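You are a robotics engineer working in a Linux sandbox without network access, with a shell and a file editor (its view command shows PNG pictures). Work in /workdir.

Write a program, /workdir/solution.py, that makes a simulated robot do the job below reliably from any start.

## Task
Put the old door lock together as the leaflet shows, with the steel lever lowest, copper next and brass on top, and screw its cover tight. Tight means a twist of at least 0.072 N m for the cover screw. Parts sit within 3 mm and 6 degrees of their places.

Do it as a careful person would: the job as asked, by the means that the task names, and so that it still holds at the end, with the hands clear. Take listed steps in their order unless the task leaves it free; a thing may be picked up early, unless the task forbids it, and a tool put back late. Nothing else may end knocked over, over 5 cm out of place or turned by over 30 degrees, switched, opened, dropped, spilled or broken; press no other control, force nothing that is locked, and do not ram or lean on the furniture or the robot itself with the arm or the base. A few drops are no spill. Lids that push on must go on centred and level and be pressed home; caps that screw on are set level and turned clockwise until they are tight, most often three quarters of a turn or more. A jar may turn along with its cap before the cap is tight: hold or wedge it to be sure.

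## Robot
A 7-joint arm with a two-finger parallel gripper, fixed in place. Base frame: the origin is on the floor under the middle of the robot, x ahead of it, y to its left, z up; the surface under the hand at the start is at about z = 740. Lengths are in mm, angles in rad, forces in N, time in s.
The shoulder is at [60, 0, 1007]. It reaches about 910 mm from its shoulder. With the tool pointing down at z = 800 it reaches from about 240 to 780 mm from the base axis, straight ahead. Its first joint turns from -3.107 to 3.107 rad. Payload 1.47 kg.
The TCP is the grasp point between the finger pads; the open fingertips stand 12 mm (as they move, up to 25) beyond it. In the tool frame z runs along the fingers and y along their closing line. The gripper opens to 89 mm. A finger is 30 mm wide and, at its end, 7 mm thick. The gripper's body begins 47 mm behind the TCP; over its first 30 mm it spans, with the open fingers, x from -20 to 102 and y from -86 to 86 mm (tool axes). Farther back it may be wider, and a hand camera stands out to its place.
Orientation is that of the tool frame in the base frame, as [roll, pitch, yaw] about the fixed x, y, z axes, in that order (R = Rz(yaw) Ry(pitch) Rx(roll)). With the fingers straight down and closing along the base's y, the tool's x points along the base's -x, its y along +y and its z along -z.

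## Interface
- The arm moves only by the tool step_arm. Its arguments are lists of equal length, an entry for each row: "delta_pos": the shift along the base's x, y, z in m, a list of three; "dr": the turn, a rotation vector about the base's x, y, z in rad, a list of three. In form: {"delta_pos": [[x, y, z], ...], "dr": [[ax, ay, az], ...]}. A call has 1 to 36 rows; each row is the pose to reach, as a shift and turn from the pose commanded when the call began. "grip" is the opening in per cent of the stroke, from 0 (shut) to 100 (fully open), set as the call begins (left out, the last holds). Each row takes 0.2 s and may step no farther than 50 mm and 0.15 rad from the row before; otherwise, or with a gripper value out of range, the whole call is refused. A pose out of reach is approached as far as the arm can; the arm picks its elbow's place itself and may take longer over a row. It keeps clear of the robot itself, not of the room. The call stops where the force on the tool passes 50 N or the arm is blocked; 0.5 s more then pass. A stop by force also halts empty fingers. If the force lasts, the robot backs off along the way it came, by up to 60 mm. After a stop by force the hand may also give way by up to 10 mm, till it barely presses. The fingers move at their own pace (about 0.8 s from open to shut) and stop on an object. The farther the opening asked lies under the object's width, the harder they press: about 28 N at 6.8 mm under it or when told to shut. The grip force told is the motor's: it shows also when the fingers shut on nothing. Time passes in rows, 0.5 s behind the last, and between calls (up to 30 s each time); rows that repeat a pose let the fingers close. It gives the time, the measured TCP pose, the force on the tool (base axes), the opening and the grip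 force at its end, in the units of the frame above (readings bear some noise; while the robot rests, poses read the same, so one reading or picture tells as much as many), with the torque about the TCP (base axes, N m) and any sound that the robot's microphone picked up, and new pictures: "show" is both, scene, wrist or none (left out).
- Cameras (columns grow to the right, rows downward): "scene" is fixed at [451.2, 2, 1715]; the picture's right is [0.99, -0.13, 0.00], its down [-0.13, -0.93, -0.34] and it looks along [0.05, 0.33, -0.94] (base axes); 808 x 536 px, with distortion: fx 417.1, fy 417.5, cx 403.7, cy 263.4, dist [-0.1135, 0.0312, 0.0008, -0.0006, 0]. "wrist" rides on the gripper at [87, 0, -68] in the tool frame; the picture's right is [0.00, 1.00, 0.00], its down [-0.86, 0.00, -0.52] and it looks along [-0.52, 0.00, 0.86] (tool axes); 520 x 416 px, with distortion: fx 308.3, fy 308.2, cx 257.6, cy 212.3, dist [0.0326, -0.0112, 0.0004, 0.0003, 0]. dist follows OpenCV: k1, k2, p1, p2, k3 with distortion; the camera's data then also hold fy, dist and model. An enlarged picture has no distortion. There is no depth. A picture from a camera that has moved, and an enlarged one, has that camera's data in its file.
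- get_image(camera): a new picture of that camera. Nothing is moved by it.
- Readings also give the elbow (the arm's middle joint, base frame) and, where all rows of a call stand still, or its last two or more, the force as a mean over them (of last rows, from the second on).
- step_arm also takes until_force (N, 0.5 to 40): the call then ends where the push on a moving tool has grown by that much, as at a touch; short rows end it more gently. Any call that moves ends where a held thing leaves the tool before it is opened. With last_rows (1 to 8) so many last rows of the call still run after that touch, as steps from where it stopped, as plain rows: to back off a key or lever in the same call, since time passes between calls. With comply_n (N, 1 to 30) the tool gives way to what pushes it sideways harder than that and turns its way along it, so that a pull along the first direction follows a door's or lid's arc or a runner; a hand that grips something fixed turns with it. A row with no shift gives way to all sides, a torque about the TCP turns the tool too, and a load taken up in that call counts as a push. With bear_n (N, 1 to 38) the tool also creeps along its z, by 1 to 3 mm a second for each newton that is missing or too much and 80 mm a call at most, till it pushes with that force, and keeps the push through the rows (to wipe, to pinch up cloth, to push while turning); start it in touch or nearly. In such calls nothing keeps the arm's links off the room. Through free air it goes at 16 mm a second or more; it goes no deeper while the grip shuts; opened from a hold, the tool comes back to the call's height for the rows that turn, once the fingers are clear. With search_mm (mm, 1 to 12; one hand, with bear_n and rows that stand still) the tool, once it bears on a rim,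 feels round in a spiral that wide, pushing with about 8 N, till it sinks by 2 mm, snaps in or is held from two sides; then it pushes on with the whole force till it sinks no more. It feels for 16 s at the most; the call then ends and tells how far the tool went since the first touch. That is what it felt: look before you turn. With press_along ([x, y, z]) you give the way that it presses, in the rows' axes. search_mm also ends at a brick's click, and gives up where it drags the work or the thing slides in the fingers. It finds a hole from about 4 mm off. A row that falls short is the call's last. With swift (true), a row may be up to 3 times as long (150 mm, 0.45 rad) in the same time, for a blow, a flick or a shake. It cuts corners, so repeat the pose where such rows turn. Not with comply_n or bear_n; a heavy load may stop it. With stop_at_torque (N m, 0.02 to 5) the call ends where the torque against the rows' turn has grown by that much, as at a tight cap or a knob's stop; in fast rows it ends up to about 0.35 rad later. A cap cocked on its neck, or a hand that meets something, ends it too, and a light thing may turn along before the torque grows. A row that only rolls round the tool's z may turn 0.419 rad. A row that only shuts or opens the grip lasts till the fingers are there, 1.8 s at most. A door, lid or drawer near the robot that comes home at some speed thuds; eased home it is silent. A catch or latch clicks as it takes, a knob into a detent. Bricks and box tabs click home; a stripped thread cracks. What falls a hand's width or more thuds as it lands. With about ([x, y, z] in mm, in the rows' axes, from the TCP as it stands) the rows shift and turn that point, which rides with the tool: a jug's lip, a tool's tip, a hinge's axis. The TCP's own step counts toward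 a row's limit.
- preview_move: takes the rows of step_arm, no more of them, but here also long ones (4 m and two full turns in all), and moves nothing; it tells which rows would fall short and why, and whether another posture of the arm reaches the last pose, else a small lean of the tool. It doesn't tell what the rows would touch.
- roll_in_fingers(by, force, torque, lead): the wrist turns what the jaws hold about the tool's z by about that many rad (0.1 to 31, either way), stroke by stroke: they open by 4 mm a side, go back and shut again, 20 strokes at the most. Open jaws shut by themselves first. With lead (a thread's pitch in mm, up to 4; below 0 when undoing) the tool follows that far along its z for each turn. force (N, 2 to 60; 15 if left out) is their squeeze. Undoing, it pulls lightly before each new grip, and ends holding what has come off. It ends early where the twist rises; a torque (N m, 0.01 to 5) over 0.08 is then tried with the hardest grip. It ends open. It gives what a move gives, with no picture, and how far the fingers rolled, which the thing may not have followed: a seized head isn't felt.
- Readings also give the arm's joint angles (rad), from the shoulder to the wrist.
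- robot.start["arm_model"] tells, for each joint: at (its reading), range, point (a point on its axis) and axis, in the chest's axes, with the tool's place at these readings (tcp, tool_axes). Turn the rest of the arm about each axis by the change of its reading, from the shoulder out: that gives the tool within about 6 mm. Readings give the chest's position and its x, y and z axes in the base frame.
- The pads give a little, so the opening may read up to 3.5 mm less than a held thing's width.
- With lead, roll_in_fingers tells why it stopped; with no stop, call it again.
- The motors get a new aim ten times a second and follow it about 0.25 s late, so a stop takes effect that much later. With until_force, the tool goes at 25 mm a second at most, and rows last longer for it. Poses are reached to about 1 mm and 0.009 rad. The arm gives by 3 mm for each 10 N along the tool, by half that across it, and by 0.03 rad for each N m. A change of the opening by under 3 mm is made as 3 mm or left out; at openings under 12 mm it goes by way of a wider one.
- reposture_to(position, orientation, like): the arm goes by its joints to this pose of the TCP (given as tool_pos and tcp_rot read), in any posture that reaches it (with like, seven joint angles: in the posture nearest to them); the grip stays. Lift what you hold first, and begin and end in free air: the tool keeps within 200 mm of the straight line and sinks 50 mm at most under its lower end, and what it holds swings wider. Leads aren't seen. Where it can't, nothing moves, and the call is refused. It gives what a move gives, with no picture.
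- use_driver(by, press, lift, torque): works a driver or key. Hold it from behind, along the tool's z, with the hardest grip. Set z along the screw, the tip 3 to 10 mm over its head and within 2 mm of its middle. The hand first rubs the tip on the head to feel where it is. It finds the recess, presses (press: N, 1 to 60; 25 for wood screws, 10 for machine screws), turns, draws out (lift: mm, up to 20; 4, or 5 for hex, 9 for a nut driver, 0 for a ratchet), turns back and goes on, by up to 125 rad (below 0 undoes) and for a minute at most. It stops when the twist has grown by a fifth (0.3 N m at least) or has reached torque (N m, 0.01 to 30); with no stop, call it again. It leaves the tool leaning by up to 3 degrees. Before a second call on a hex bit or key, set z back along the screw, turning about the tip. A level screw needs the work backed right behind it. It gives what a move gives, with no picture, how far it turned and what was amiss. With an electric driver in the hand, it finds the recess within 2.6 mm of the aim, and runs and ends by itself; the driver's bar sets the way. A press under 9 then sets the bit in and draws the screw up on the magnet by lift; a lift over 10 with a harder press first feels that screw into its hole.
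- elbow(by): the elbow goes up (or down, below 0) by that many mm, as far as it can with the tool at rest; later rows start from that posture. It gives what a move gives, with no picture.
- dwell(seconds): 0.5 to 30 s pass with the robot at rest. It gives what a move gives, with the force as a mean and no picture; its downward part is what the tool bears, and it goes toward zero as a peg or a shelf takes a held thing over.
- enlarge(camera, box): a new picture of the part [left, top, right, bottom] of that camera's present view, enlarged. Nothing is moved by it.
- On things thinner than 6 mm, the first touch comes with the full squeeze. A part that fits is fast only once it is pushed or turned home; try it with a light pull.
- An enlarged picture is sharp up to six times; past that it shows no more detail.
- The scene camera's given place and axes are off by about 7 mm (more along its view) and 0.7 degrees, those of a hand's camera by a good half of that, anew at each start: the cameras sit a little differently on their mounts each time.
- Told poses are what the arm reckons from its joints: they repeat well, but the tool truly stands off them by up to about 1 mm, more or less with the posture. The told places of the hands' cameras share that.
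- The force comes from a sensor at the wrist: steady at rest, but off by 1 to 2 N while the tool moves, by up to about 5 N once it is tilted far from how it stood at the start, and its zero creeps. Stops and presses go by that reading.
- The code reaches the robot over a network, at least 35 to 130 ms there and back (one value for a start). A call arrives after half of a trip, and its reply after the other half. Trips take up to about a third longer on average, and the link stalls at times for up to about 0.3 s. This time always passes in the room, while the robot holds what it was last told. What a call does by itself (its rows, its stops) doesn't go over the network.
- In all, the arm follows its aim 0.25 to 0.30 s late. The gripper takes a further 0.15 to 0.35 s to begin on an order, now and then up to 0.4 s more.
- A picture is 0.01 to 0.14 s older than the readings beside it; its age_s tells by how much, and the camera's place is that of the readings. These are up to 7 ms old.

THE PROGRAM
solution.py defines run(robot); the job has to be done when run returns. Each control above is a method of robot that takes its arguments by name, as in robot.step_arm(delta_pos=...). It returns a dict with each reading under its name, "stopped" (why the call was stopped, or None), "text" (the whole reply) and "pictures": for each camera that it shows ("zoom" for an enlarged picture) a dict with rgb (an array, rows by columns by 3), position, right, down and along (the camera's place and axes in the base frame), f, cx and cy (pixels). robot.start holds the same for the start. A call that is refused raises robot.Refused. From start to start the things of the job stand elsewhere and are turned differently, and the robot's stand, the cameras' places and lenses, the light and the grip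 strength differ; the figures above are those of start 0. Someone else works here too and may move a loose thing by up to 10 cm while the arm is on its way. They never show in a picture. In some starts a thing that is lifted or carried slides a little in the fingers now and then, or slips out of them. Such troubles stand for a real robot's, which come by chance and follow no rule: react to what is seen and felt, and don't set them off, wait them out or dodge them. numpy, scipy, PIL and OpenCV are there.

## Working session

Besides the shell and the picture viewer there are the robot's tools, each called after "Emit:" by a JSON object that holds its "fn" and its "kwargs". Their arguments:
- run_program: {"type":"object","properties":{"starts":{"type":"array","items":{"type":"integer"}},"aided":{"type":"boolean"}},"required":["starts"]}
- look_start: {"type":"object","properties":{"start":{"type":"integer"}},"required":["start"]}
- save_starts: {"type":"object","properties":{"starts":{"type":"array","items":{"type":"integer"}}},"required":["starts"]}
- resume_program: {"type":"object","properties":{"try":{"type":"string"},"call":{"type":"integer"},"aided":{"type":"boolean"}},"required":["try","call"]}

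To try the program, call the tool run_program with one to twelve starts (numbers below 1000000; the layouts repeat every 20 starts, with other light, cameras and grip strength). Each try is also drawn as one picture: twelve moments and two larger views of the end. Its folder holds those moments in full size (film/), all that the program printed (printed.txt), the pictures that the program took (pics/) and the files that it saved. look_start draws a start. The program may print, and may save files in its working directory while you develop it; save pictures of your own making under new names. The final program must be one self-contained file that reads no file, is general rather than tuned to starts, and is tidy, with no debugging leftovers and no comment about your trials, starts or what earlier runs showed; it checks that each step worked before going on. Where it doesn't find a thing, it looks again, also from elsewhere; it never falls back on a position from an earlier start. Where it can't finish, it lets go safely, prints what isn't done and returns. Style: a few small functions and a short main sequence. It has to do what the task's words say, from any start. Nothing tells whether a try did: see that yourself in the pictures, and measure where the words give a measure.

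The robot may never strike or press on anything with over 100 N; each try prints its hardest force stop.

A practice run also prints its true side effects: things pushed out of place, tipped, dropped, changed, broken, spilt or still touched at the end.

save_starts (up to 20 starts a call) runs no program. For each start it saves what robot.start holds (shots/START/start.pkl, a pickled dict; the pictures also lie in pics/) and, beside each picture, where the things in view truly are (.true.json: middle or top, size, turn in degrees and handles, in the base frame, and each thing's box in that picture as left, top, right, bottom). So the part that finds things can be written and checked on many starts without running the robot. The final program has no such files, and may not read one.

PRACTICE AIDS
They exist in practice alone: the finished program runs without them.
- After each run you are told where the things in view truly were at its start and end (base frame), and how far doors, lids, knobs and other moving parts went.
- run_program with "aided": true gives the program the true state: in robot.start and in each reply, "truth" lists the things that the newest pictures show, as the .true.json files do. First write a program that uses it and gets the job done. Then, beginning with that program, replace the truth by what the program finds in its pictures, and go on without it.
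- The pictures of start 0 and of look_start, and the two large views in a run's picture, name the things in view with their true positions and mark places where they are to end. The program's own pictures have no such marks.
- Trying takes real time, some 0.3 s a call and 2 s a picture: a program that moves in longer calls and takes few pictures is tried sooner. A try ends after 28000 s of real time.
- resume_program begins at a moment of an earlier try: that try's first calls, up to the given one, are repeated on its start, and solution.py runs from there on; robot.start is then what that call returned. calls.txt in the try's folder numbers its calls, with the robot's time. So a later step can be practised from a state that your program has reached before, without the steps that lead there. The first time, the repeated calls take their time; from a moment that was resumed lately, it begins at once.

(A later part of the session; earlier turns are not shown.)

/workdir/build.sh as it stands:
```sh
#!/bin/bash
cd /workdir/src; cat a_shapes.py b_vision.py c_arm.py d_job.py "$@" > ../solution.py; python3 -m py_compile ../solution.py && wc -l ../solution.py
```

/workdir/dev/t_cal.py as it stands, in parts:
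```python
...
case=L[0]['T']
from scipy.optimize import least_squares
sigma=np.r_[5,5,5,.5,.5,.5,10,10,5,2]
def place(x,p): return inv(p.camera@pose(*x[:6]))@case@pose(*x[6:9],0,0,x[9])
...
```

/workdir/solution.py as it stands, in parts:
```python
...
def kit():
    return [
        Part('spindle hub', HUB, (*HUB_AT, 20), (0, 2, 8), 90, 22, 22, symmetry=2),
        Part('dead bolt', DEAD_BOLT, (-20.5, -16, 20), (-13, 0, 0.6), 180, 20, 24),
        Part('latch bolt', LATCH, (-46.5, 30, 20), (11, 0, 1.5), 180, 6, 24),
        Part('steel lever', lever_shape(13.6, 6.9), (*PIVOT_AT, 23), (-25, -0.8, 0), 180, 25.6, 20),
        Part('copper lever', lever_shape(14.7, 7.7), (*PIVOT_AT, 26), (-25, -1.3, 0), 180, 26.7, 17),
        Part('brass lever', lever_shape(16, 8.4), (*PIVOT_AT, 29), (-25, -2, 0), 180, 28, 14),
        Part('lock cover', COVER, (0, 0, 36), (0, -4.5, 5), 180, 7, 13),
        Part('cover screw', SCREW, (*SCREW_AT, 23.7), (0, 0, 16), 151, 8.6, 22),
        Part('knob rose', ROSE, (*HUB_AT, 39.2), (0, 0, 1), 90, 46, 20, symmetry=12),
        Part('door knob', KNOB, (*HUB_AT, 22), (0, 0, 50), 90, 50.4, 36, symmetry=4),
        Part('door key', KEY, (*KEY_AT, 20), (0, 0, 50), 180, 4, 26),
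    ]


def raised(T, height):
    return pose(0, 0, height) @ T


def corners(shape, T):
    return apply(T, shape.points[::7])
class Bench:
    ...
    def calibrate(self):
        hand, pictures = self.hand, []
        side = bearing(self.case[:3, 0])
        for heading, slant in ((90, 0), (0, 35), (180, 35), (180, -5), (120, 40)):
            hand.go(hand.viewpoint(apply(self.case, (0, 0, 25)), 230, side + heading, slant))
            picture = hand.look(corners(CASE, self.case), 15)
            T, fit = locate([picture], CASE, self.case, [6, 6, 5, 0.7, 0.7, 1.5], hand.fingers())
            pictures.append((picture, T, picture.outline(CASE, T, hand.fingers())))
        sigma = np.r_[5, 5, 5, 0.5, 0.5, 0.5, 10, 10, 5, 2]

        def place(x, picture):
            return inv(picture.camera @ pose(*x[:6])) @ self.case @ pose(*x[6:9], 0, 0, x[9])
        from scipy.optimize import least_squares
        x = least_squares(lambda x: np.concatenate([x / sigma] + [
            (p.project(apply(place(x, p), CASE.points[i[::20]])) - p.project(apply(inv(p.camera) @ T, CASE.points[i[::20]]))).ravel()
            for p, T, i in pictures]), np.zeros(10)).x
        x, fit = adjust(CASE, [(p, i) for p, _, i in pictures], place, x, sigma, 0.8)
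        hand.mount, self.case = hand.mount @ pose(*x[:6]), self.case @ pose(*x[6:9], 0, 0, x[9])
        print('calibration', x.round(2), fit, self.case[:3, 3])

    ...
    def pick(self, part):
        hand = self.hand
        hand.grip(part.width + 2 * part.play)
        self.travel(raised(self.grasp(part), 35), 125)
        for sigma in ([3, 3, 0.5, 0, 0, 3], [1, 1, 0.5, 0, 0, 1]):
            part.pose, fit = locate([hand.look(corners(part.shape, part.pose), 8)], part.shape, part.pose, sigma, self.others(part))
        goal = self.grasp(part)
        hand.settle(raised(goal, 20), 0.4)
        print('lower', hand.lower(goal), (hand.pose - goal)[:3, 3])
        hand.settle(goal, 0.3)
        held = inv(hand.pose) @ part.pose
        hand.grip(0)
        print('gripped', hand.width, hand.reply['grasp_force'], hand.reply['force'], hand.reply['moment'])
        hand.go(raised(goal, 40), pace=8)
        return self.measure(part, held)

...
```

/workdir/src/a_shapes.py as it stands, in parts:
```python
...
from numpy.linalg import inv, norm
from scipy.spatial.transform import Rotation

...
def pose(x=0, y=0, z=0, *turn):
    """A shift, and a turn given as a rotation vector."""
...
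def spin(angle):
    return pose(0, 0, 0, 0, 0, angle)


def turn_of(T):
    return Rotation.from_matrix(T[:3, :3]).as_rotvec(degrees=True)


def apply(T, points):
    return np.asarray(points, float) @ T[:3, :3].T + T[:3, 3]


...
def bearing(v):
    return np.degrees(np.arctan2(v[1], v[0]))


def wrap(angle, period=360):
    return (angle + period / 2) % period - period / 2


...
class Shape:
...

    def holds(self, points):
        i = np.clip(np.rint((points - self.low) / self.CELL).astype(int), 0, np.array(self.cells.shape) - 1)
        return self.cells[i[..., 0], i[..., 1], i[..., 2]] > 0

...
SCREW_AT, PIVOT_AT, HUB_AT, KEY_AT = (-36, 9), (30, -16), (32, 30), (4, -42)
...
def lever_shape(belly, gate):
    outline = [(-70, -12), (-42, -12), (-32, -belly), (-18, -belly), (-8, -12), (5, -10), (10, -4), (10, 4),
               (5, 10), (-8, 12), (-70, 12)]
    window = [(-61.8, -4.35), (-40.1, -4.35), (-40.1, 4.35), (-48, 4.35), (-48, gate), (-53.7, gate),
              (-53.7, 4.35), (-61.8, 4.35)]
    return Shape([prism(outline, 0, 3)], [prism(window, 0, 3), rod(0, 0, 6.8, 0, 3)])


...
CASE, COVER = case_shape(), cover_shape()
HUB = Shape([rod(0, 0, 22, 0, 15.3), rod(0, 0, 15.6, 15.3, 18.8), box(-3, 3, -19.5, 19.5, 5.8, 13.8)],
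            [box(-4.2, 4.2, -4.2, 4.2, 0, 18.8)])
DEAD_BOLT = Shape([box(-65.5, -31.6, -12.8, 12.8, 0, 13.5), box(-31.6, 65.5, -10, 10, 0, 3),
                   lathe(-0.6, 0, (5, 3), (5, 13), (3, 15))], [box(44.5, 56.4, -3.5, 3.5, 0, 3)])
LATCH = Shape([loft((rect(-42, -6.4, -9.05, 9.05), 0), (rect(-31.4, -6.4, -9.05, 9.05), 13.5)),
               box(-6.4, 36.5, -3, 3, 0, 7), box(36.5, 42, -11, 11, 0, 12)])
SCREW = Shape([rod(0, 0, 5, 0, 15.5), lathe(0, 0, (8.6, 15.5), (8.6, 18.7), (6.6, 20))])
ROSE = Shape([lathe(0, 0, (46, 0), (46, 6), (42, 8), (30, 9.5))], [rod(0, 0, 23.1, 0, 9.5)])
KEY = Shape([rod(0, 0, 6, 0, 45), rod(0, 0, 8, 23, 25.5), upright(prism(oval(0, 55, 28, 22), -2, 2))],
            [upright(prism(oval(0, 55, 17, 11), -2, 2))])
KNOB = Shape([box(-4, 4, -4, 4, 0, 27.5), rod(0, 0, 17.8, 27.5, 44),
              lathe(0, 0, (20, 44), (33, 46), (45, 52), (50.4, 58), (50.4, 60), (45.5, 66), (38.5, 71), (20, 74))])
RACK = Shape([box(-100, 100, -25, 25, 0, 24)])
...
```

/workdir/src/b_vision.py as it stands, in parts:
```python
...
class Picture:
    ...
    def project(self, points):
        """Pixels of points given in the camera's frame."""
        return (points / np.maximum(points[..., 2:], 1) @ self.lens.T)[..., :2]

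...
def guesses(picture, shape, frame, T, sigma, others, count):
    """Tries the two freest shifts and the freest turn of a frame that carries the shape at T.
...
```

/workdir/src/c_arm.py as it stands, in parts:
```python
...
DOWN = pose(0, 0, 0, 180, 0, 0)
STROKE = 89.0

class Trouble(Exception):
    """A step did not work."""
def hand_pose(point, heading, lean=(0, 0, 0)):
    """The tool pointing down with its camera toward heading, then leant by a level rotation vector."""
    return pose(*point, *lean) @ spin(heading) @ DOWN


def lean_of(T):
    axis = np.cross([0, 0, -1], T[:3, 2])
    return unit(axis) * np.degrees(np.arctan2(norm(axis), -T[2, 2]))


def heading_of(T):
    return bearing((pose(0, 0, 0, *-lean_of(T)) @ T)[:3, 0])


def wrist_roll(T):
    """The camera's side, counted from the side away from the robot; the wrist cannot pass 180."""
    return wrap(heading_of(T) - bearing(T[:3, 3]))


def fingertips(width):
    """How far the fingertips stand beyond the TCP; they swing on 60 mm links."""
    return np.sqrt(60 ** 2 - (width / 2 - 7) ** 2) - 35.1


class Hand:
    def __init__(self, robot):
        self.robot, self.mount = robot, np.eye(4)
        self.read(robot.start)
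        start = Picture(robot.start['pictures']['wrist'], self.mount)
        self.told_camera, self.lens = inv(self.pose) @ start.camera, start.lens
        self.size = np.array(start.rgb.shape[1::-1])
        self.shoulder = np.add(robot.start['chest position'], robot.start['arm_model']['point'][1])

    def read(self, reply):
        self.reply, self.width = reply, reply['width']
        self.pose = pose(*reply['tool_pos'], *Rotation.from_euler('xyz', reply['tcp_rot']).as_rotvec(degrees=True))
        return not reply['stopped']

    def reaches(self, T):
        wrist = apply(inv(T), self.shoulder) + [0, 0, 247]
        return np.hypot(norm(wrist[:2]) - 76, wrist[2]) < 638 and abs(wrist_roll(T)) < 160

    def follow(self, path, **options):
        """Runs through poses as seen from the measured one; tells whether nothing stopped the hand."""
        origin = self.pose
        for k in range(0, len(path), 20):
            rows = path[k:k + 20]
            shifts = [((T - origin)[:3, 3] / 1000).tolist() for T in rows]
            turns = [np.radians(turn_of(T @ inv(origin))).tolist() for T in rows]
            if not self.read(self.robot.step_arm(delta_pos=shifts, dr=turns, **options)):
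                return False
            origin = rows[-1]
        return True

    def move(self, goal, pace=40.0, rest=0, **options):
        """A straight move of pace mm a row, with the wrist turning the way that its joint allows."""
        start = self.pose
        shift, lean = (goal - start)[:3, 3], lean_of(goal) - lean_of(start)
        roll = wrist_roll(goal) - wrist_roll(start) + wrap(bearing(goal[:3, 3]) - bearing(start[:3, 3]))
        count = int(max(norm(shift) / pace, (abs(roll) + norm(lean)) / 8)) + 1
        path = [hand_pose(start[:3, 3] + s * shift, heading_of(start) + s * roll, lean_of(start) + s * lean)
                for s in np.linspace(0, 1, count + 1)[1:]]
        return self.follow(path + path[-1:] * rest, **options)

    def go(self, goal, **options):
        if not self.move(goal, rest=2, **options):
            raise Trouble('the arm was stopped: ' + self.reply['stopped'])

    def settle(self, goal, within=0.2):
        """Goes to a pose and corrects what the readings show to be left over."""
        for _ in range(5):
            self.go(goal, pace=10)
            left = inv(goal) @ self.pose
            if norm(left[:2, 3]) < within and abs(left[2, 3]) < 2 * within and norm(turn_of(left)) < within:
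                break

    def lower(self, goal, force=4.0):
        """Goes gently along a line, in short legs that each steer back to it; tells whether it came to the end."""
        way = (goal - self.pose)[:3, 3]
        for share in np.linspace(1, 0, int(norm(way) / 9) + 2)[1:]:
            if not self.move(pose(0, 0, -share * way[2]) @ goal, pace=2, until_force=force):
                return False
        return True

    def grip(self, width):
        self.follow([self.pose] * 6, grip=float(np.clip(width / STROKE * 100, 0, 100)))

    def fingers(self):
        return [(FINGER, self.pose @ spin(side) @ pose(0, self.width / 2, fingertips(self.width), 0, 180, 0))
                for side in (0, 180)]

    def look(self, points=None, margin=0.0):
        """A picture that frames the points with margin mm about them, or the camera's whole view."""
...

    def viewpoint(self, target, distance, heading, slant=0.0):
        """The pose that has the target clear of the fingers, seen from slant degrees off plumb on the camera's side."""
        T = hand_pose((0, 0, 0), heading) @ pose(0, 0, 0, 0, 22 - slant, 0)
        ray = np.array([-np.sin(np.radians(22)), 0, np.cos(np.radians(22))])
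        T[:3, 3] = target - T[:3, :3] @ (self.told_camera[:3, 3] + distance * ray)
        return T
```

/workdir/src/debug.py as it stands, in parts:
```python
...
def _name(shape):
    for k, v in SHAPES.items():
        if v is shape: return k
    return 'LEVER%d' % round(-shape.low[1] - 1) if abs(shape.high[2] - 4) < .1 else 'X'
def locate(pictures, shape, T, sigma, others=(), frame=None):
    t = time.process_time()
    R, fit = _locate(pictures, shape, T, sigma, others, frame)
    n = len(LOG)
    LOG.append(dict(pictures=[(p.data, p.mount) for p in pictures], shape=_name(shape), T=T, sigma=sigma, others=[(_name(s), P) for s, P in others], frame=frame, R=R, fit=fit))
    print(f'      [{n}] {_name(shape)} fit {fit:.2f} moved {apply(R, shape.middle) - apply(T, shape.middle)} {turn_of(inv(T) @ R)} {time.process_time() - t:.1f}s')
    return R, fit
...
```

View /workdir/pics/a.png

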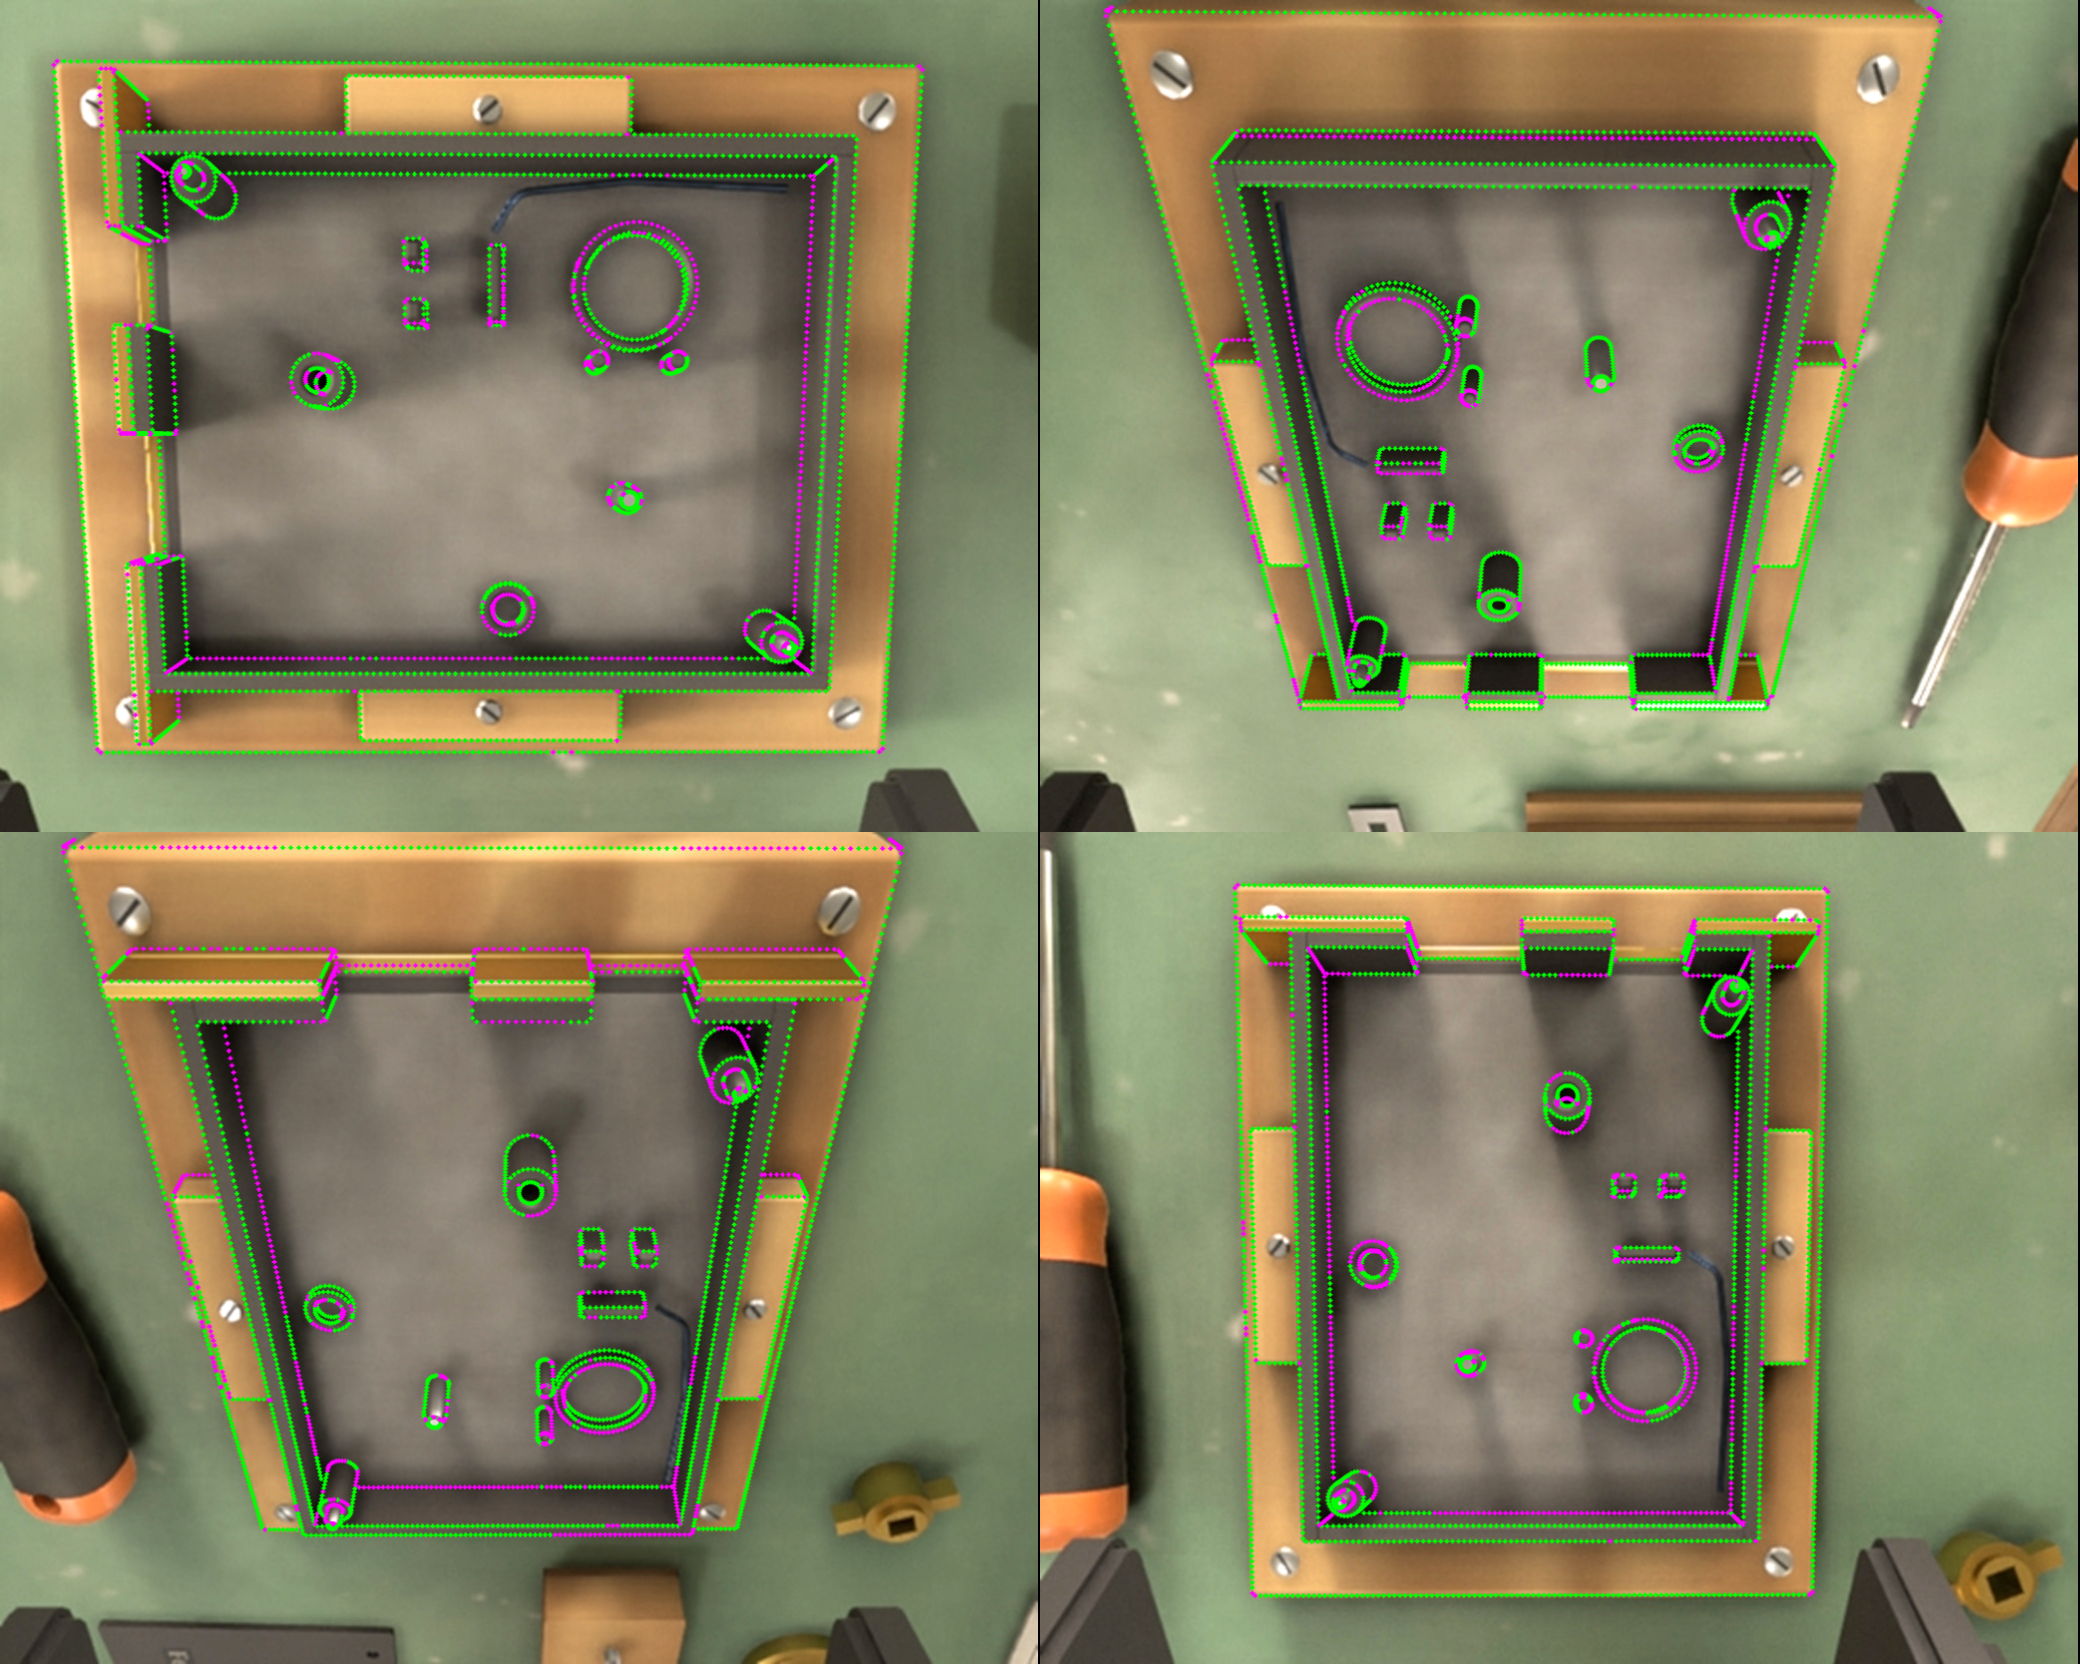

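```bash
cd /workdir; grep -h "lever" truths.txt | awk '{print $1,$6,$7,$8}' | sort | uniq -c; cd src; python3 - <<'E'
s=open('c_arm.py').read()
old=s[s.index("    def move(self"):s.index("    def go(self")]
new='''    def move(self, goal, pace=40.0, rest=0, **options):
        return self.follow(path(self.pose, goal, pace) + [goal] * rest, **options)

'''
s=s.replace(old,new)
s=s.replace('''def fingertips(width):''','''def path(start, goal, pace):
    """Poses pace mm apart on a straight line, with the wrist turning the way that its joint allows."""
    shift, lean = (goal - start)[:3, 3], lean_of(goal) - lean_of(start)
    roll = wrist_roll(goal) - wrist_roll(start) + wrap(bearing(goal[:3, 3]) - bearing(start[:3, 3]))
    count = int(max(norm(shift) / pace, (abs(roll) + norm(lean)) / 8)) + 1
    return [hand_pose(start[:3, 3] + share * shift, heading_of(start) + share * roll, lean_of(start) + share * lean)
            for share in np.linspace(0, 1, count + 1)[1:]]


def fingertips(width):''')
s=s.replace('''class Hand:''','''def hand_boxes(width):
    """The room that fingers, links, body and camera take, as pairs of corners in the tool's frame."""
    gap, tip = width / 2, fingertips(width)
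    right = np.array([[(-15, gap, tip - 25), (15, gap + 7, tip - 2)], [(-16, gap, tip - 45), (16, gap + 14, tip - 25)],
                      [(-20, 0, -200), (20, max(65, gap + 42), tip - 45)], [(-45, 0, -200), (102, 25, -47)]])
    return np.sort(np.concatenate([right, right * [1, -1, 1]]), axis=1)


def clash(T, boxes, points, margin):
    """How many of the points lie in or near boxes carried at T."""
    points = apply(inv(T), points)
    return sum(((points > low - margin) & (points < high + margin)).all(1).sum() for low, high in boxes)


class Hand:''')
old=s[s.index("    def follow(self"):s.index("    def move(self")]
new='''    def follow(self, poses, **options):
        """Runs through poses as seen from the measured one; tells whether nothing stopped the hand."""
        origin = self.pose
        for k in range(0, len(poses), 20):
            rows = poses[k:k + 20]
            shifts = [((T - origin)[:3, 3] / 1000).tolist() for T in rows]
            turns = [np.radians(turn_of(T @ inv(origin))).tolist() for T in rows]
            if not self.read(self.robot.step_arm(delta_pos=shifts, dr=turns, **options)):
                return False
            origin = rows[-1]
        return True

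'''
s=s.replace(old,new)
old=s[s.index("    def lower(self"):s.index("    def grip(self")]
new='''    def lower(self, goal, up, force=4.0):
        """Comes down the line through goal, in legs that each steer back to it, till it touches; returns the way left."""
        for height in np.linspace((self.pose - goal)[:3, 3] @ up, 0, int(norm((self.pose - goal)[:3, 3]) / 9) + 2)[1:]:
            if not self.move(pose(*height * up) @ goal, pace=2, until_force=force):
                break
        return (self.pose - goal)[:3, 3] @ up

'''
s=s.replace(old,new)
s=s.replace("STROKE = 89.0","UP = np.array([0.0, 0.0, 1.0])\nSTROKE = 89.0")
old=s[s.index("    def viewpoint(self"):]
new='''    def viewpoint(self, target, distance):
        """The pose that has the camera straight over the target, with the fingers out of the way."""
        T = hand_pose((0, 0, 0), bearing(target)) @ pose(0, 0, 0, 0, 24, 0)
        T[:3, 3] = target + distance * UP - T[:3, :3] @ self.told_camera[:3, 3]
        return T
'''
s=s.replace(old,new)
open('c_arm.py','w').write(s)
s=open('a_shapes.py').read()
s=s.replace("from scipy.spatial","from scipy.optimize import least_squares\nfrom scipy.spatial")
s=s.replace('''def turn_of(T):''','''def raised(T, height):
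    return pose(0, 0, height) @ T


def turn_of(T):''')
s=s.replace('''    def holds(self, points):''','''    def at(self, T):
        return apply(T, self.points[::2])

    def holds(self, points):''')
open('a_shapes.py','w').write(s)
E
cat > d_job.py <<'E'


# ---------------------------------------------------------------- the parts

@dataclass
class Grip:
    tips: tuple           # where on the part the fingertips go
    heading: float        # the camera's side, in the part's frame
    width: float          # between the pads
    pitches: tuple = (0,)
    rolls: tuple = (0,)


@dataclass(eq=False)
class Part:
    name: str
    shape: Shape
    seat: tuple           # its place in the frame of the case, or of the cover for what goes on that
    hover: float          # height over its seat from which it is let down
    grips: list           # the first fits it; a second only serves to fetch it nearer
    symmetry: int = 1
    on_cover: bool = False
    in_rack: tuple = None
    pose: np.ndarray = None
    placed: bool = False


def kit():
    lean, tilt = (0, 5, 10, 15, 20), (-18, -12, -6, 0, 6, 12, 18)
    return [
        Part('hub', HUB, (*HUB_AT, 20), 22, [Grip((0, 2, 5), 90, 22, lean)], symmetry=2),
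        Part('dead bolt', DEAD_BOLT, (-20.5, -16, 20), 24,
             [Grip((-13, 0, -1.5), 180, 20), Grip((-45, 0, 1), 180, 25.6, tilt, tilt)]),
        Part('latch bolt', LATCH, (-46.5, 30, 20), 24,
             [Grip((11, 0, 1), 180, 6), Grip((-20, 0, 1), 180, 18, tilt, tilt)]),
        Part('steel lever', lever_shape(13.6, 6.9), (*PIVOT_AT, 23), 20, [Grip((-25, -0.8, -1.5), 180, 25.6)]),
        Part('copper lever', lever_shape(14.7, 7.7), (*PIVOT_AT, 26), 17, [Grip((-25, -1.3, -1.5), 180, 26.7)]),
        Part('brass lever', lever_shape(16, 8.4), (*PIVOT_AT, 29), 14, [Grip((-25, -2, -1.5), 180, 28)]),
        Part('cover', COVER, (0, 0, 36), 13, [Grip((0, -4.5, 5), 180, 7)]),
        Part('screw', SCREW, (*SCREW_AT, -12.3), 22, [Grip((0, 0, 15), 150, 8.6)], on_cover=True, in_rack=(-77.5, 0, 16)),
        Part('rose', ROSE, (*HUB_AT, 3.2), 20, [Grip((0, 6, -1), 90, 46, lean)], symmetry=12, on_cover=True),
        Part('knob', KNOB, (*HUB_AT, -14), 36, [Grip((0, 0, 50), 90, 50.4)], symmetry=4, on_cover=True, in_rack=(67.5, 0, 4)),
        Part('key', KEY, (*KEY_AT, -16), 26, [Grip((0, 0, 48), 180, 4)], on_cover=True, in_rack=(-12.5, 0, 4)),
    ]


def metal(picture, T):
    """What a lever at T is made of, by its colour."""
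    face = np.mgrid[-36:-8:2, -8:9:2, 3:4].reshape(3, -1).T
    pixels = np.float32(picture.project(apply(inv(picture.camera) @ T, face)))
    red, green, blue = np.median(cv2.remap(picture.rgb, pixels[None], None, cv2.INTER_LINEAR)[0], axis=0) + 1
    print('      colour', red, green, blue)
    return 'steel' if blue > 0.6 * red else 'brass' if green > 0.6 * red else 'copper'


# ---------------------------------------------------------------- the job

PLAY = 4.5
SPOTS = (-220, 120), (-220, -70), (230, 130), (230, -70), (20, 150), (0, -130)


class Bench:
    def __init__(self, robot):
        self.hand, self.parts = Hand(robot), kit()
        self.case = self.rack = self.table = self.held = None

    def things(self, but=None):
        """The (shape, pose) pairs of all that has been seen."""
        known = [(CASE, self.case), (RACK, self.rack)] + [(part.shape, part.pose) for part in self.parts]
        return [(shape, T) for shape, T in known if T is not None and shape is not but]

    def obstacles(self, but=None):
        return np.concatenate([shape.at(T) for shape, T in self.things(but)])

    def sight(self, shape, T, sigma, pictures=None, frame=None):
        pictures = pictures or [self.hand.look(shape.at(T), 3 + 2 * max(sigma[:3]))]
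        return locate(pictures, shape, T, sigma, self.things(shape) + self.hand.fingers(), frame)

    def travel(self, goal, part=None):
        """Up, across and down, no higher than the hand and the part in it need to clear all that is known."""
        hand, points = self.hand, self.obstacles(part and part.shape)
        boxes = hand_boxes(hand.width)
        if part:
            load = part.shape.at(self.held)
            boxes = np.r_[boxes, [(load.min(0), load.max(0))]]
        for height in self.table + 45 + boxes[..., 2].max() + np.arange(0, 150, 8):
            ends = [raised(T, max(0, height - T[2, 3])) for T in (hand.pose, goal)]
            if not any(clash(T, boxes, points, 5) for T in path(*ends, 15)):
                break
        poses = path(hand.pose, ends[0], 15) + path(*ends, 35) + path(ends[1], goal, 15)
        if not hand.follow(poses + [goal] * 2):
            raise Trouble('the arm was stopped: ' + hand.reply['stopped'])

    def find_case(self):
        hand = self.hand
        side, table = bearing(hand.pose[:3, 3]), 740
        for k, swing in enumerate((0, 35, -35, 70, -70, 15, -15, 105, -105)):
            spot = spin(side + swing) @ pose(560, 0, table)
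            T = hand.viewpoint(spot[:3, 3], 420)
            if k == 0:
                orientation = Rotation.from_matrix(T[:3, :3]).as_euler('xyz').tolist()
                hand.read(hand.robot.reposture_to(position=T[:3, 3].tolist(), orientation=orientation,
                                                  like=[np.radians(side), -0.3, 0, 2, 0, 1, 0]))
            hand.go(T)
            score, x = guesses(hand.look(), CASE, spot, spot, np.array([80, 100, 0.1, 0.1, 0.1, 1e3]), (), 1)[0][0]
            print('case score', score, x)
            if score > 0.27:
                T = spot @ pose(*x)
                picture = [hand.look(CASE.at(T), 25)]
                self.case, fit = max((self.sight(CASE, raised(T, z) @ spin(turn), [4, 4, 3, 0.3, 0.3, 1.5], picture)
                                      for z in (-8, 0, 8) for turn in (0, 180)), key=lambda found: found[1])
                if fit > 0.45:
                    return
        raise Trouble('the case was not found')

    def calibrate(self):
        """Finds how the camera sits on the hand, from turns of the wrist over the case and a touch of its floor."""
        hand, views, rough = self.hand, [], self.case
        side, over = bearing(rough[:3, 0]), apply(rough, (-10, -10, 100))
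        for heading, height in (90, 70), (90, 0), (-10, 0), (190, 0):
            hand.go(hand_pose(over + height * UP, side + heading))
            picture = [hand.look(CASE.at(rough), 15)]
            T, fit = max((self.sight(CASE, raised(rough, z), [6, 6, 3, 0.5, 0.5, 1], picture) for z in (-8, -4, 0, 4, 8)),
                         key=lambda found: found[1])
            T, fit = self.sight(CASE, T, [1, 1, 1, 0.5, 0.5, 0.5], picture)
            if fit > 0.4:
                views.append((picture[0].camera, T))
                rough = pose(0, 0, T[2, 3] - rough[2, 3]) @ rough
        if len(views) < 3:
            raise Trouble('the case could not be measured')
        marks, sigma = CASE.points[::200], np.r_[5, 5, 5, 0.5, 0.5, 0.5, 10, 10, 10, 0.5, 0.5, 2]

        def misses(x):
            seen = [apply(camera @ pose(*x[:6]) @ inv(camera) @ T, marks) for camera, T in views]
            return np.r_[x / sigma, np.ravel(seen - apply(rough @ pose(*x[6:]), marks))]
        x = least_squares(misses, np.zeros(12)).x
        print('calibration', x, np.abs(misses(x)[12:]).max(), misses(x)[12:].std())
        case = rough @ pose(*x[6:])
        hand.grip(14)
        floor = hand_pose(apply(case, (-12, -14, 20)) + fingertips(14) * UP, side + 180)
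        hand.go(raised(floor, 30))
        error = hand.lower(raised(floor, -15), UP) - 15
        if abs(error) > 12:
            raise Trouble('the floor of the case was not felt where it was seen')
        hand.go(raised(floor, 40))
        hand.mount = inv(hand.told_camera) @ pose(0, 0, -error) @ hand.told_camera @ pose(*x[:6])
        self.table = case[2, 3] + error
        self.case = pose(*case[:2, 3], self.table) @ spin(bearing(case[:3, 0]))
        print('touch', error, self.case[:3, 3], hand.mount[:3, 3])

    def spot(self, shape, picture, spot, count):
        """The poses near a spot, lying flat, that a closer look bears out for the shape."""
        for score, x in guesses(picture, shape, spot, spot @ pose(*-shape.middle[:2]), np.array([75, 55, 0.1, 0.1, 0.1, 1e3]), (), count)[0]:
            T = spot @ pose(*x) @ pose(*-shape.middle[:2])
            print('   guess', _name(shape), round(float(score), 2), apply(inv(self.case) @ T, shape.middle), x[5].round())
            if score > 0.3:
                close = [self.hand.look(shape.at(T), 15)]
                flips = [T @ pose(*shape.middle) @ spin(turn) @ pose(*-shape.middle) for turn in (0, 180)]
                T, fit = max((self.sight(shape, T, [2.5, 2.5, 1, 0.5, 0.5, 3], close) for T in flips), key=lambda found: found[1])
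                if fit > 0.5:
                    yield T, close[0]

    def survey(self, wanted, first=()):
        """Looks over the bench around the case until the wanted parts are found."""
        for part in wanted:
            part.pose = None
        for place in [*first, *SPOTS]:
            missing = [part for part in wanted if part.pose is None]
            if not missing:
                break
            spot = self.case @ pose(*place)
            self.travel(self.hand.viewpoint(spot[:3, 3], 300))
            picture = self.hand.look()
            levers = {part.name: part for part in missing if 'lever' in part.name}
            if levers:
                for T, close in self.spot(self.parts[4].shape, picture, raised(spot, 14), 4):
                    name = metal(close, T) + ' lever'
                    if name in levers:
                        levers.pop(name).pose = T
            if self.rack is None:
                for T, _ in self.spot(RACK, picture, spot, 1):
                    self.rack = T if T[:3, 0] @ self.case[:3, 0] > 0 else T @ spin(180)
            for part in missing:
                if part.in_rack and self.rack is not None:
                    part.pose = self.rack @ pose(*part.in_rack)
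                elif not part.in_rack and 'lever' not in part.name:
                    part.pose = next(self.spot(part.shape, picture, spot, 1), [None])[0]

    def plan(self, part):
        """The best grip that the arm reaches, clear of other things and of a leaflet that may lean behind the part."""
        foot = max(160, part.shape.at(inv(self.case) @ part.pose)[:, 1].max() + 20)
        x, z = np.mgrid[-400:400:10, 0:200:10].reshape(2, -1)
        points = np.r_[self.obstacles(part.shape), apply(self.case, np.c_[x, foot + z / 2, z])]
        points = points[norm(points - part.pose[:3, 3], axis=1) < 250]
        options = []
        for rank, grip in enumerate(part.grips):
            opening = grip.width + 2 * PLAY
            for turn in np.arange(part.symmetry) * 360 / part.symmetry:
                for pitch, roll in [(p, r) for p in grip.pitches for r in grip.rolls]:
                    lift = 15 * np.sin(np.radians(abs(pitch))) + (opening / 2 + 7) * np.sin(np.radians(abs(roll)))
                    G = hand_pose(grip.tips + lift * UP, grip.heading) @ pose(0, 0, 0, roll, pitch, 0) @ pose(0, 0, -fingertips(grip.width))
                    T = part.pose @ spin(turn) @ G
                    if self.hand.reaches(T):
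                        cost = 100 * rank + abs(pitch) + abs(roll) + abs(wrist_roll(T)) / 30
                        options.append((cost + 200 * bool(clash(T, hand_boxes(opening), points, 1.5)), turn, grip, G))
        if not options:
            raise Trouble(f'the {part.name} is out of reach')
        cost, turn, grip, G = min(options, key=lambda option: option[0])
        part.pose = part.pose @ spin(turn)
        print('plan', round(cost), turn, grip.tips, lean_of(G), wrist_roll(part.pose @ G).round())
        return grip, G

    def pick(self, part):
        """Takes the part up; returns the grip, or None if it has to be looked for or tried again."""
        hand = self.hand
        grip, G = self.plan(part)
        hand.grip(grip.width + 2 * PLAY)
        self.travel(part.pose @ G @ pose(0, 0, -30 - part.shape.high[2] + grip.tips[2]))
        tip = 3 * ('lever' in part.name)
        for sigma in [3, 3, 0.5 + tip / 3, tip, tip, 3], [1, 1, 0.5 + tip / 6, tip / 3, tip / 3, 1]:
            T, fit = self.sight(part.shape, part.pose, sigma)
            if fit < 0.4:
                return self.survey([part], [apply(inv(self.case) @ part.pose, part.shape.middle)[:2]])
            part.pose = T
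            goal = part.pose @ G
            hand.go(goal @ pose(0, 0, -6 - part.shape.high[2] + grip.tips[2]), pace=10)
        left = hand.lower(goal, -goal[:3, 2])
        print('lowered', left, apply(inv(goal), hand.pose[:3, 3]))
        if left < 3.5:
            self.held = inv(hand.pose) @ part.pose
            hand.grip(0)
            print('gripped', hand.width, hand.reply['grasp_force'], hand.reply['force'], hand.reply['moment'])
            if abs(hand.width - grip.width) < 3:
                hand.move(raised(hand.pose, 40), pace=8, rest=2)
                if self.measure(part, 2):
                    return grip
        hand.grip(grip.width + 2 * PLAY)
        hand.go(raised(hand.pose, 30))

    def measure(self, part, doubt=1):
        """Measures how the part sits in the fingers; returns the picture, or None if it is not there."""
        hand = self.hand
        frame = hand.pose @ pose(0, 0, fingertips(hand.width) - 3)
        picture = hand.look(part.shape.at(hand.pose @ self.held), 8)
        T, fit = self.sight(part.shape, hand.pose @ self.held, np.array([1, 0.8, 0.5, 0.7, 1.2, 1.2]) * doubt, [picture], frame)
        print('held', round(fit, 2), apply(inv(frame) @ T, part.shape.middle) - apply(inv(frame) @ hand.pose @ self.held, part.shape.middle), turn_of(inv(hand.pose) @ T @ inv(self.held)), hand.width)
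        if fit > 0.35 and hand.width > 1.5:
            self.held, part.pose = inv(hand.pose) @ T, T
            return picture

    def set_aside(self, part):
        """Lays the held part on the free strip behind the case, where it can be gripped from straight above."""
        points = self.obstacles(part.shape)
        spots = [self.case @ pose(x, 110) for x in range(-60, 140, 20)]
        T = min(spots, key=lambda T: clash(T, [(part.shape.low, part.shape.high + 50 * UP)], points, 16) + abs(T[0, 3] - spots[3][0, 3]) / 1e3)
        goal = T @ inv(self.held)
        self.travel(raised(goal, 15), part)
        self.hand.lower(raised(goal, -5), UP)
        part.pose = T
        self.hand.grip(self.hand.width + 8)
        self.hand.go(raised(self.hand.pose, 35), pace=10)

    def place(self, part):
        hand, cover = self.hand, self.parts[6]
        shape, base = (COVER, cover.pose) if part.on_cover else (CASE, self.case)
        self.travel(raised(base @ pose(*part.seat), part.hover) @ inv(self.held), part)
        for attempt in range(3):
            close = self.measure(part)
            if close is None:
                raise Trouble('lost')
            seen, fit = self.sight(shape, base, [0.7, 0.7, 0.4, 0.1, 0.1, 0.3], [hand.look(shape.at(base)), close])
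            seat = seen @ pose(*part.seat)
            goal = seat @ inv(self.held)
            print('clash', clash(goal, hand_boxes(hand.width), self.obstacles(part.shape), 0))
            hand.settle(raised(goal, part.hover - 3))
            left = hand.lower(raised(goal, -3), UP) - 3
            print('lowered', round(left, 2), apply(inv(goal), hand.pose[:3, 3]), hand.reply['force'], hand.reply['moment'], hand.reply['stopped'])
            if left < 2.5 or part.name == 'screw':
                break
            hand.look(part.shape.at(hand.pose @ self.held), 8)
            hand.go(raised(goal, part.hover), pace=8)
        if part.name == 'screw':
            return self.tighten(part)
        hand.grip(hand.width + 5)
        hand.go(raised(hand.pose, 35), pace=10)
        part.pose, fit = self.sight(part.shape, seat, [1, 1, 1, 1, 1, 2])
        print('placed', round(fit, 2), apply(inv(seat), part.pose[:3, 3]), turn_of(inv(seat) @ part.pose))

    def tighten(self, part):
        hand = self.hand
        for k in range(4):
            hand.read(hand.robot.roll_in_fingers(by=6.3, force=25, torque=0.11, lead=0.8))
            print(hand.reply['text'])
            part.pose, fit = self.sight(part.shape, hand.pose @ self.held, [1, 1, 1, 1, 1, 0])
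            print('screw at', apply(inv(self.parts[6].pose), part.pose[:3, 3]))
        hand.go(raised(hand.pose, 35), pace=10)


def run(robot):
    bench = Bench(robot)
    bench.find_case()
    bench.calibrate()
    bench.survey(bench.parts)
    for part in bench.parts:
        for attempt in range(4):
            print('==', part.name, bench.hand.reply['time'])
            grip = bench.pick(part)
            if grip is part.grips[0]:
                bench.place(part)
                break
            if grip:
                bench.set_aside(part)
E
/workdir/build.sh debug.py
```

```text
     19 brass [79.0, 28.0, 3.0]
     20 copper [79.0, 27.0, 3.0]
     20 steel [79.0, 26.0, 3.0]
819 ../solution.py
```

Emit:
{"fn": "run_program", "kwargs": {"starts": [0], "aided": true}}

```text
start 0: the program crashed; ended at 410 s after 260 calls; force stops 0; side effects: none; picture: runs/007_start0/film.png
truly, at the start (base frame, mm): latch bolt middle [450.0, 659.0, 747.0], turned -43.0 degrees; dead bolt middle [300.0, 596.0, 748.0], turned -42.0 degrees; spindle hub middle [585.0, 406.0, 750.0], turned -23.0 degrees; steel lever middle [219.0, 481.0, 755.0], turned -45.0 degrees; copper lever middle [258.0, 520.0, 755.0], turned -45.0 degrees; brass lever middle [179.0, 441.0, 755.0], turned -45.0 degrees; lock cover middle [526.0, 131.0, 748.0], turned -48.0 degrees; knob rose middle [656.0, 323.0, 744.0], turned -17.0 degrees; door knob middle [668.0, 194.0, 781.0], turned -45.0 degrees; door key middle [612.0, 251.0, 777.0], turned -45.0 degrees; cover screw middle [566.0, 297.0, 766.0], turned -45.0 degrees; cross screwdriver middle [319.0, 300.0, 755.0], turned 136.0 degrees
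truly, at the end (base frame, mm): latch bolt middle [416.0, 432.0, 768.0], turned -45.0 degrees; dead bolt middle [403.0, 380.0, 769.0], turned -45.0 degrees; spindle hub middle [472.0, 377.0, 771.0], turned 135.0 degrees; steel lever middle [416.0, 367.0, 765.0], turned -45.0 degrees; copper lever middle [416.0, 366.0, 768.0], turned -45.0 degrees; brass lever middle [179.0, 441.0, 755.0], turned -45.0 degrees; lock cover middle [526.0, 131.0, 748.0], turned -48.0 degrees; knob rose middle [656.0, 323.0, 744.0], turned -17.0 degrees; door knob middle [668.0, 194.0, 781.0], turned -45.0 degrees; door key middle [612.0, 251.0, 777.0], turned -45.0 degrees; cross screwdriver middle [319.0, 300.0, 755.0], turned 136.0 degrees; leaflet middle [715.0, 508.0, 873.0], turned -38.0 degrees
.02 -0.08  0.12] 0.2s
held 0.87 [-0.08  0.84  0.44] [-0.02 -0.08 -0.12] 25.7
      [128] LEVER14 fit 0.72 moved [-0.27 -0.16  0.27] [ 0.01 -0.17  0.03] 0.1s
held 0.72 [ 0.08 -0.31 -0.27] [-0.01 -0.17 -0.03] 25.7
      [129] CASE fit 0.61 moved [-0.07  0.15  0.32] [-0.03 -0.02  0.03] 0.7s
clash 0
lowered 0.63 [-0.46  0.42 -0.63] [0.7, -0.3, 0.0] [0.04, 0.08, 0.04] stopped in row 4: the force on the tool changed by as much as was asked; the commanded pose now lies on the row's line, as far along as the tool got
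      [130] LEVER14 fit 0.85 moved [0.45 0.27 0.51] [-0.14  0.18  0.37] 0.2s
placed 0.85 [0.12 0.71 0.41] [-0.14  0.18  0.37]
== copper lever 377.3
plan 2 0.0 (-25, -1.3, -1.5) [ 0. -0.  0.] 72.0
      [131] LEVER15 fit 0.90 moved [-0.04  0.63  0.39] [-0.83 -0.07 -0.13] 0.3s
      [132] LEVER15 fit 0.90 moved [ 0.04  0.2  -0.2 ] [-0.09  0.07  0.02] 0.2s
lowered 0.5540555759720235 [-0.23  0.34 -0.55]
gripped 26.9 28.3 [0.5, -0.4, 0.4] [0.09, 0.04, 0.03]
      [133] LEVER15 fit 0.88 moved [ 0.65  0.23 -0.47] [-0.16 -0.04  0.04] 0.2s
held 0.88 [-0.3   0.63  0.46] [ 0.16 -0.04 -0.04] 26.9
      [134] LEVER15 fit 0.80 moved [ 0.14 -0.11  0.27] [ 0.07 -0.16 -0.04] 0.1s
held 0.8 [-0.18  0.02 -0.27] [-0.07 -0.16  0.04] 26.9
      [135] CASE fit 0.63 moved [-0.13  0.19  0.18] [-0.03 -0.01  0.03] 0.4s
clash 0
lowered 0.51 [-0.49  0.52 -0.51] [0.3, -0.9, 0.6] [0.05, 0.03, 0.03] stopped in row 5: the force on the tool changed by as much as was asked; the commanded pose now lies on the row's line, as far along as the tool got
      [136] LEVER15 fit 0.83 moved [0.31 0.26 0.96] [-0.21  0.15  0.11] 0.3s
placed 0.83 [0.03 0.45 0.87] [-0.21  0.15  0.11]
== brass lever 410.2
Traceback (most recent call last):
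  File "solution.py", line 817, in run
    _run(robot)
    ~~~~^^^^^^^
  File "solution.py", line 785, in run
    grip = bench.pick(part)
  File "solution.py", line 694, in pick
    grip, G = self.plan(part)
              ~~~~~~~~~^^^^^^
  File "solution.py", line 669, in plan
    foot = max(160, part.shape.at(inv(self.case) @ part.pose)[:, 1].max() + 20)
                                  ~~~~~~~~~~~~~~~^~~~~~~~~~~
ValueError: matmul: Input operand 1 does not have enough dimensions (has 0, gufunc core with signature (n?,k),(k,m?)->(n?,m?) requires 1)
```

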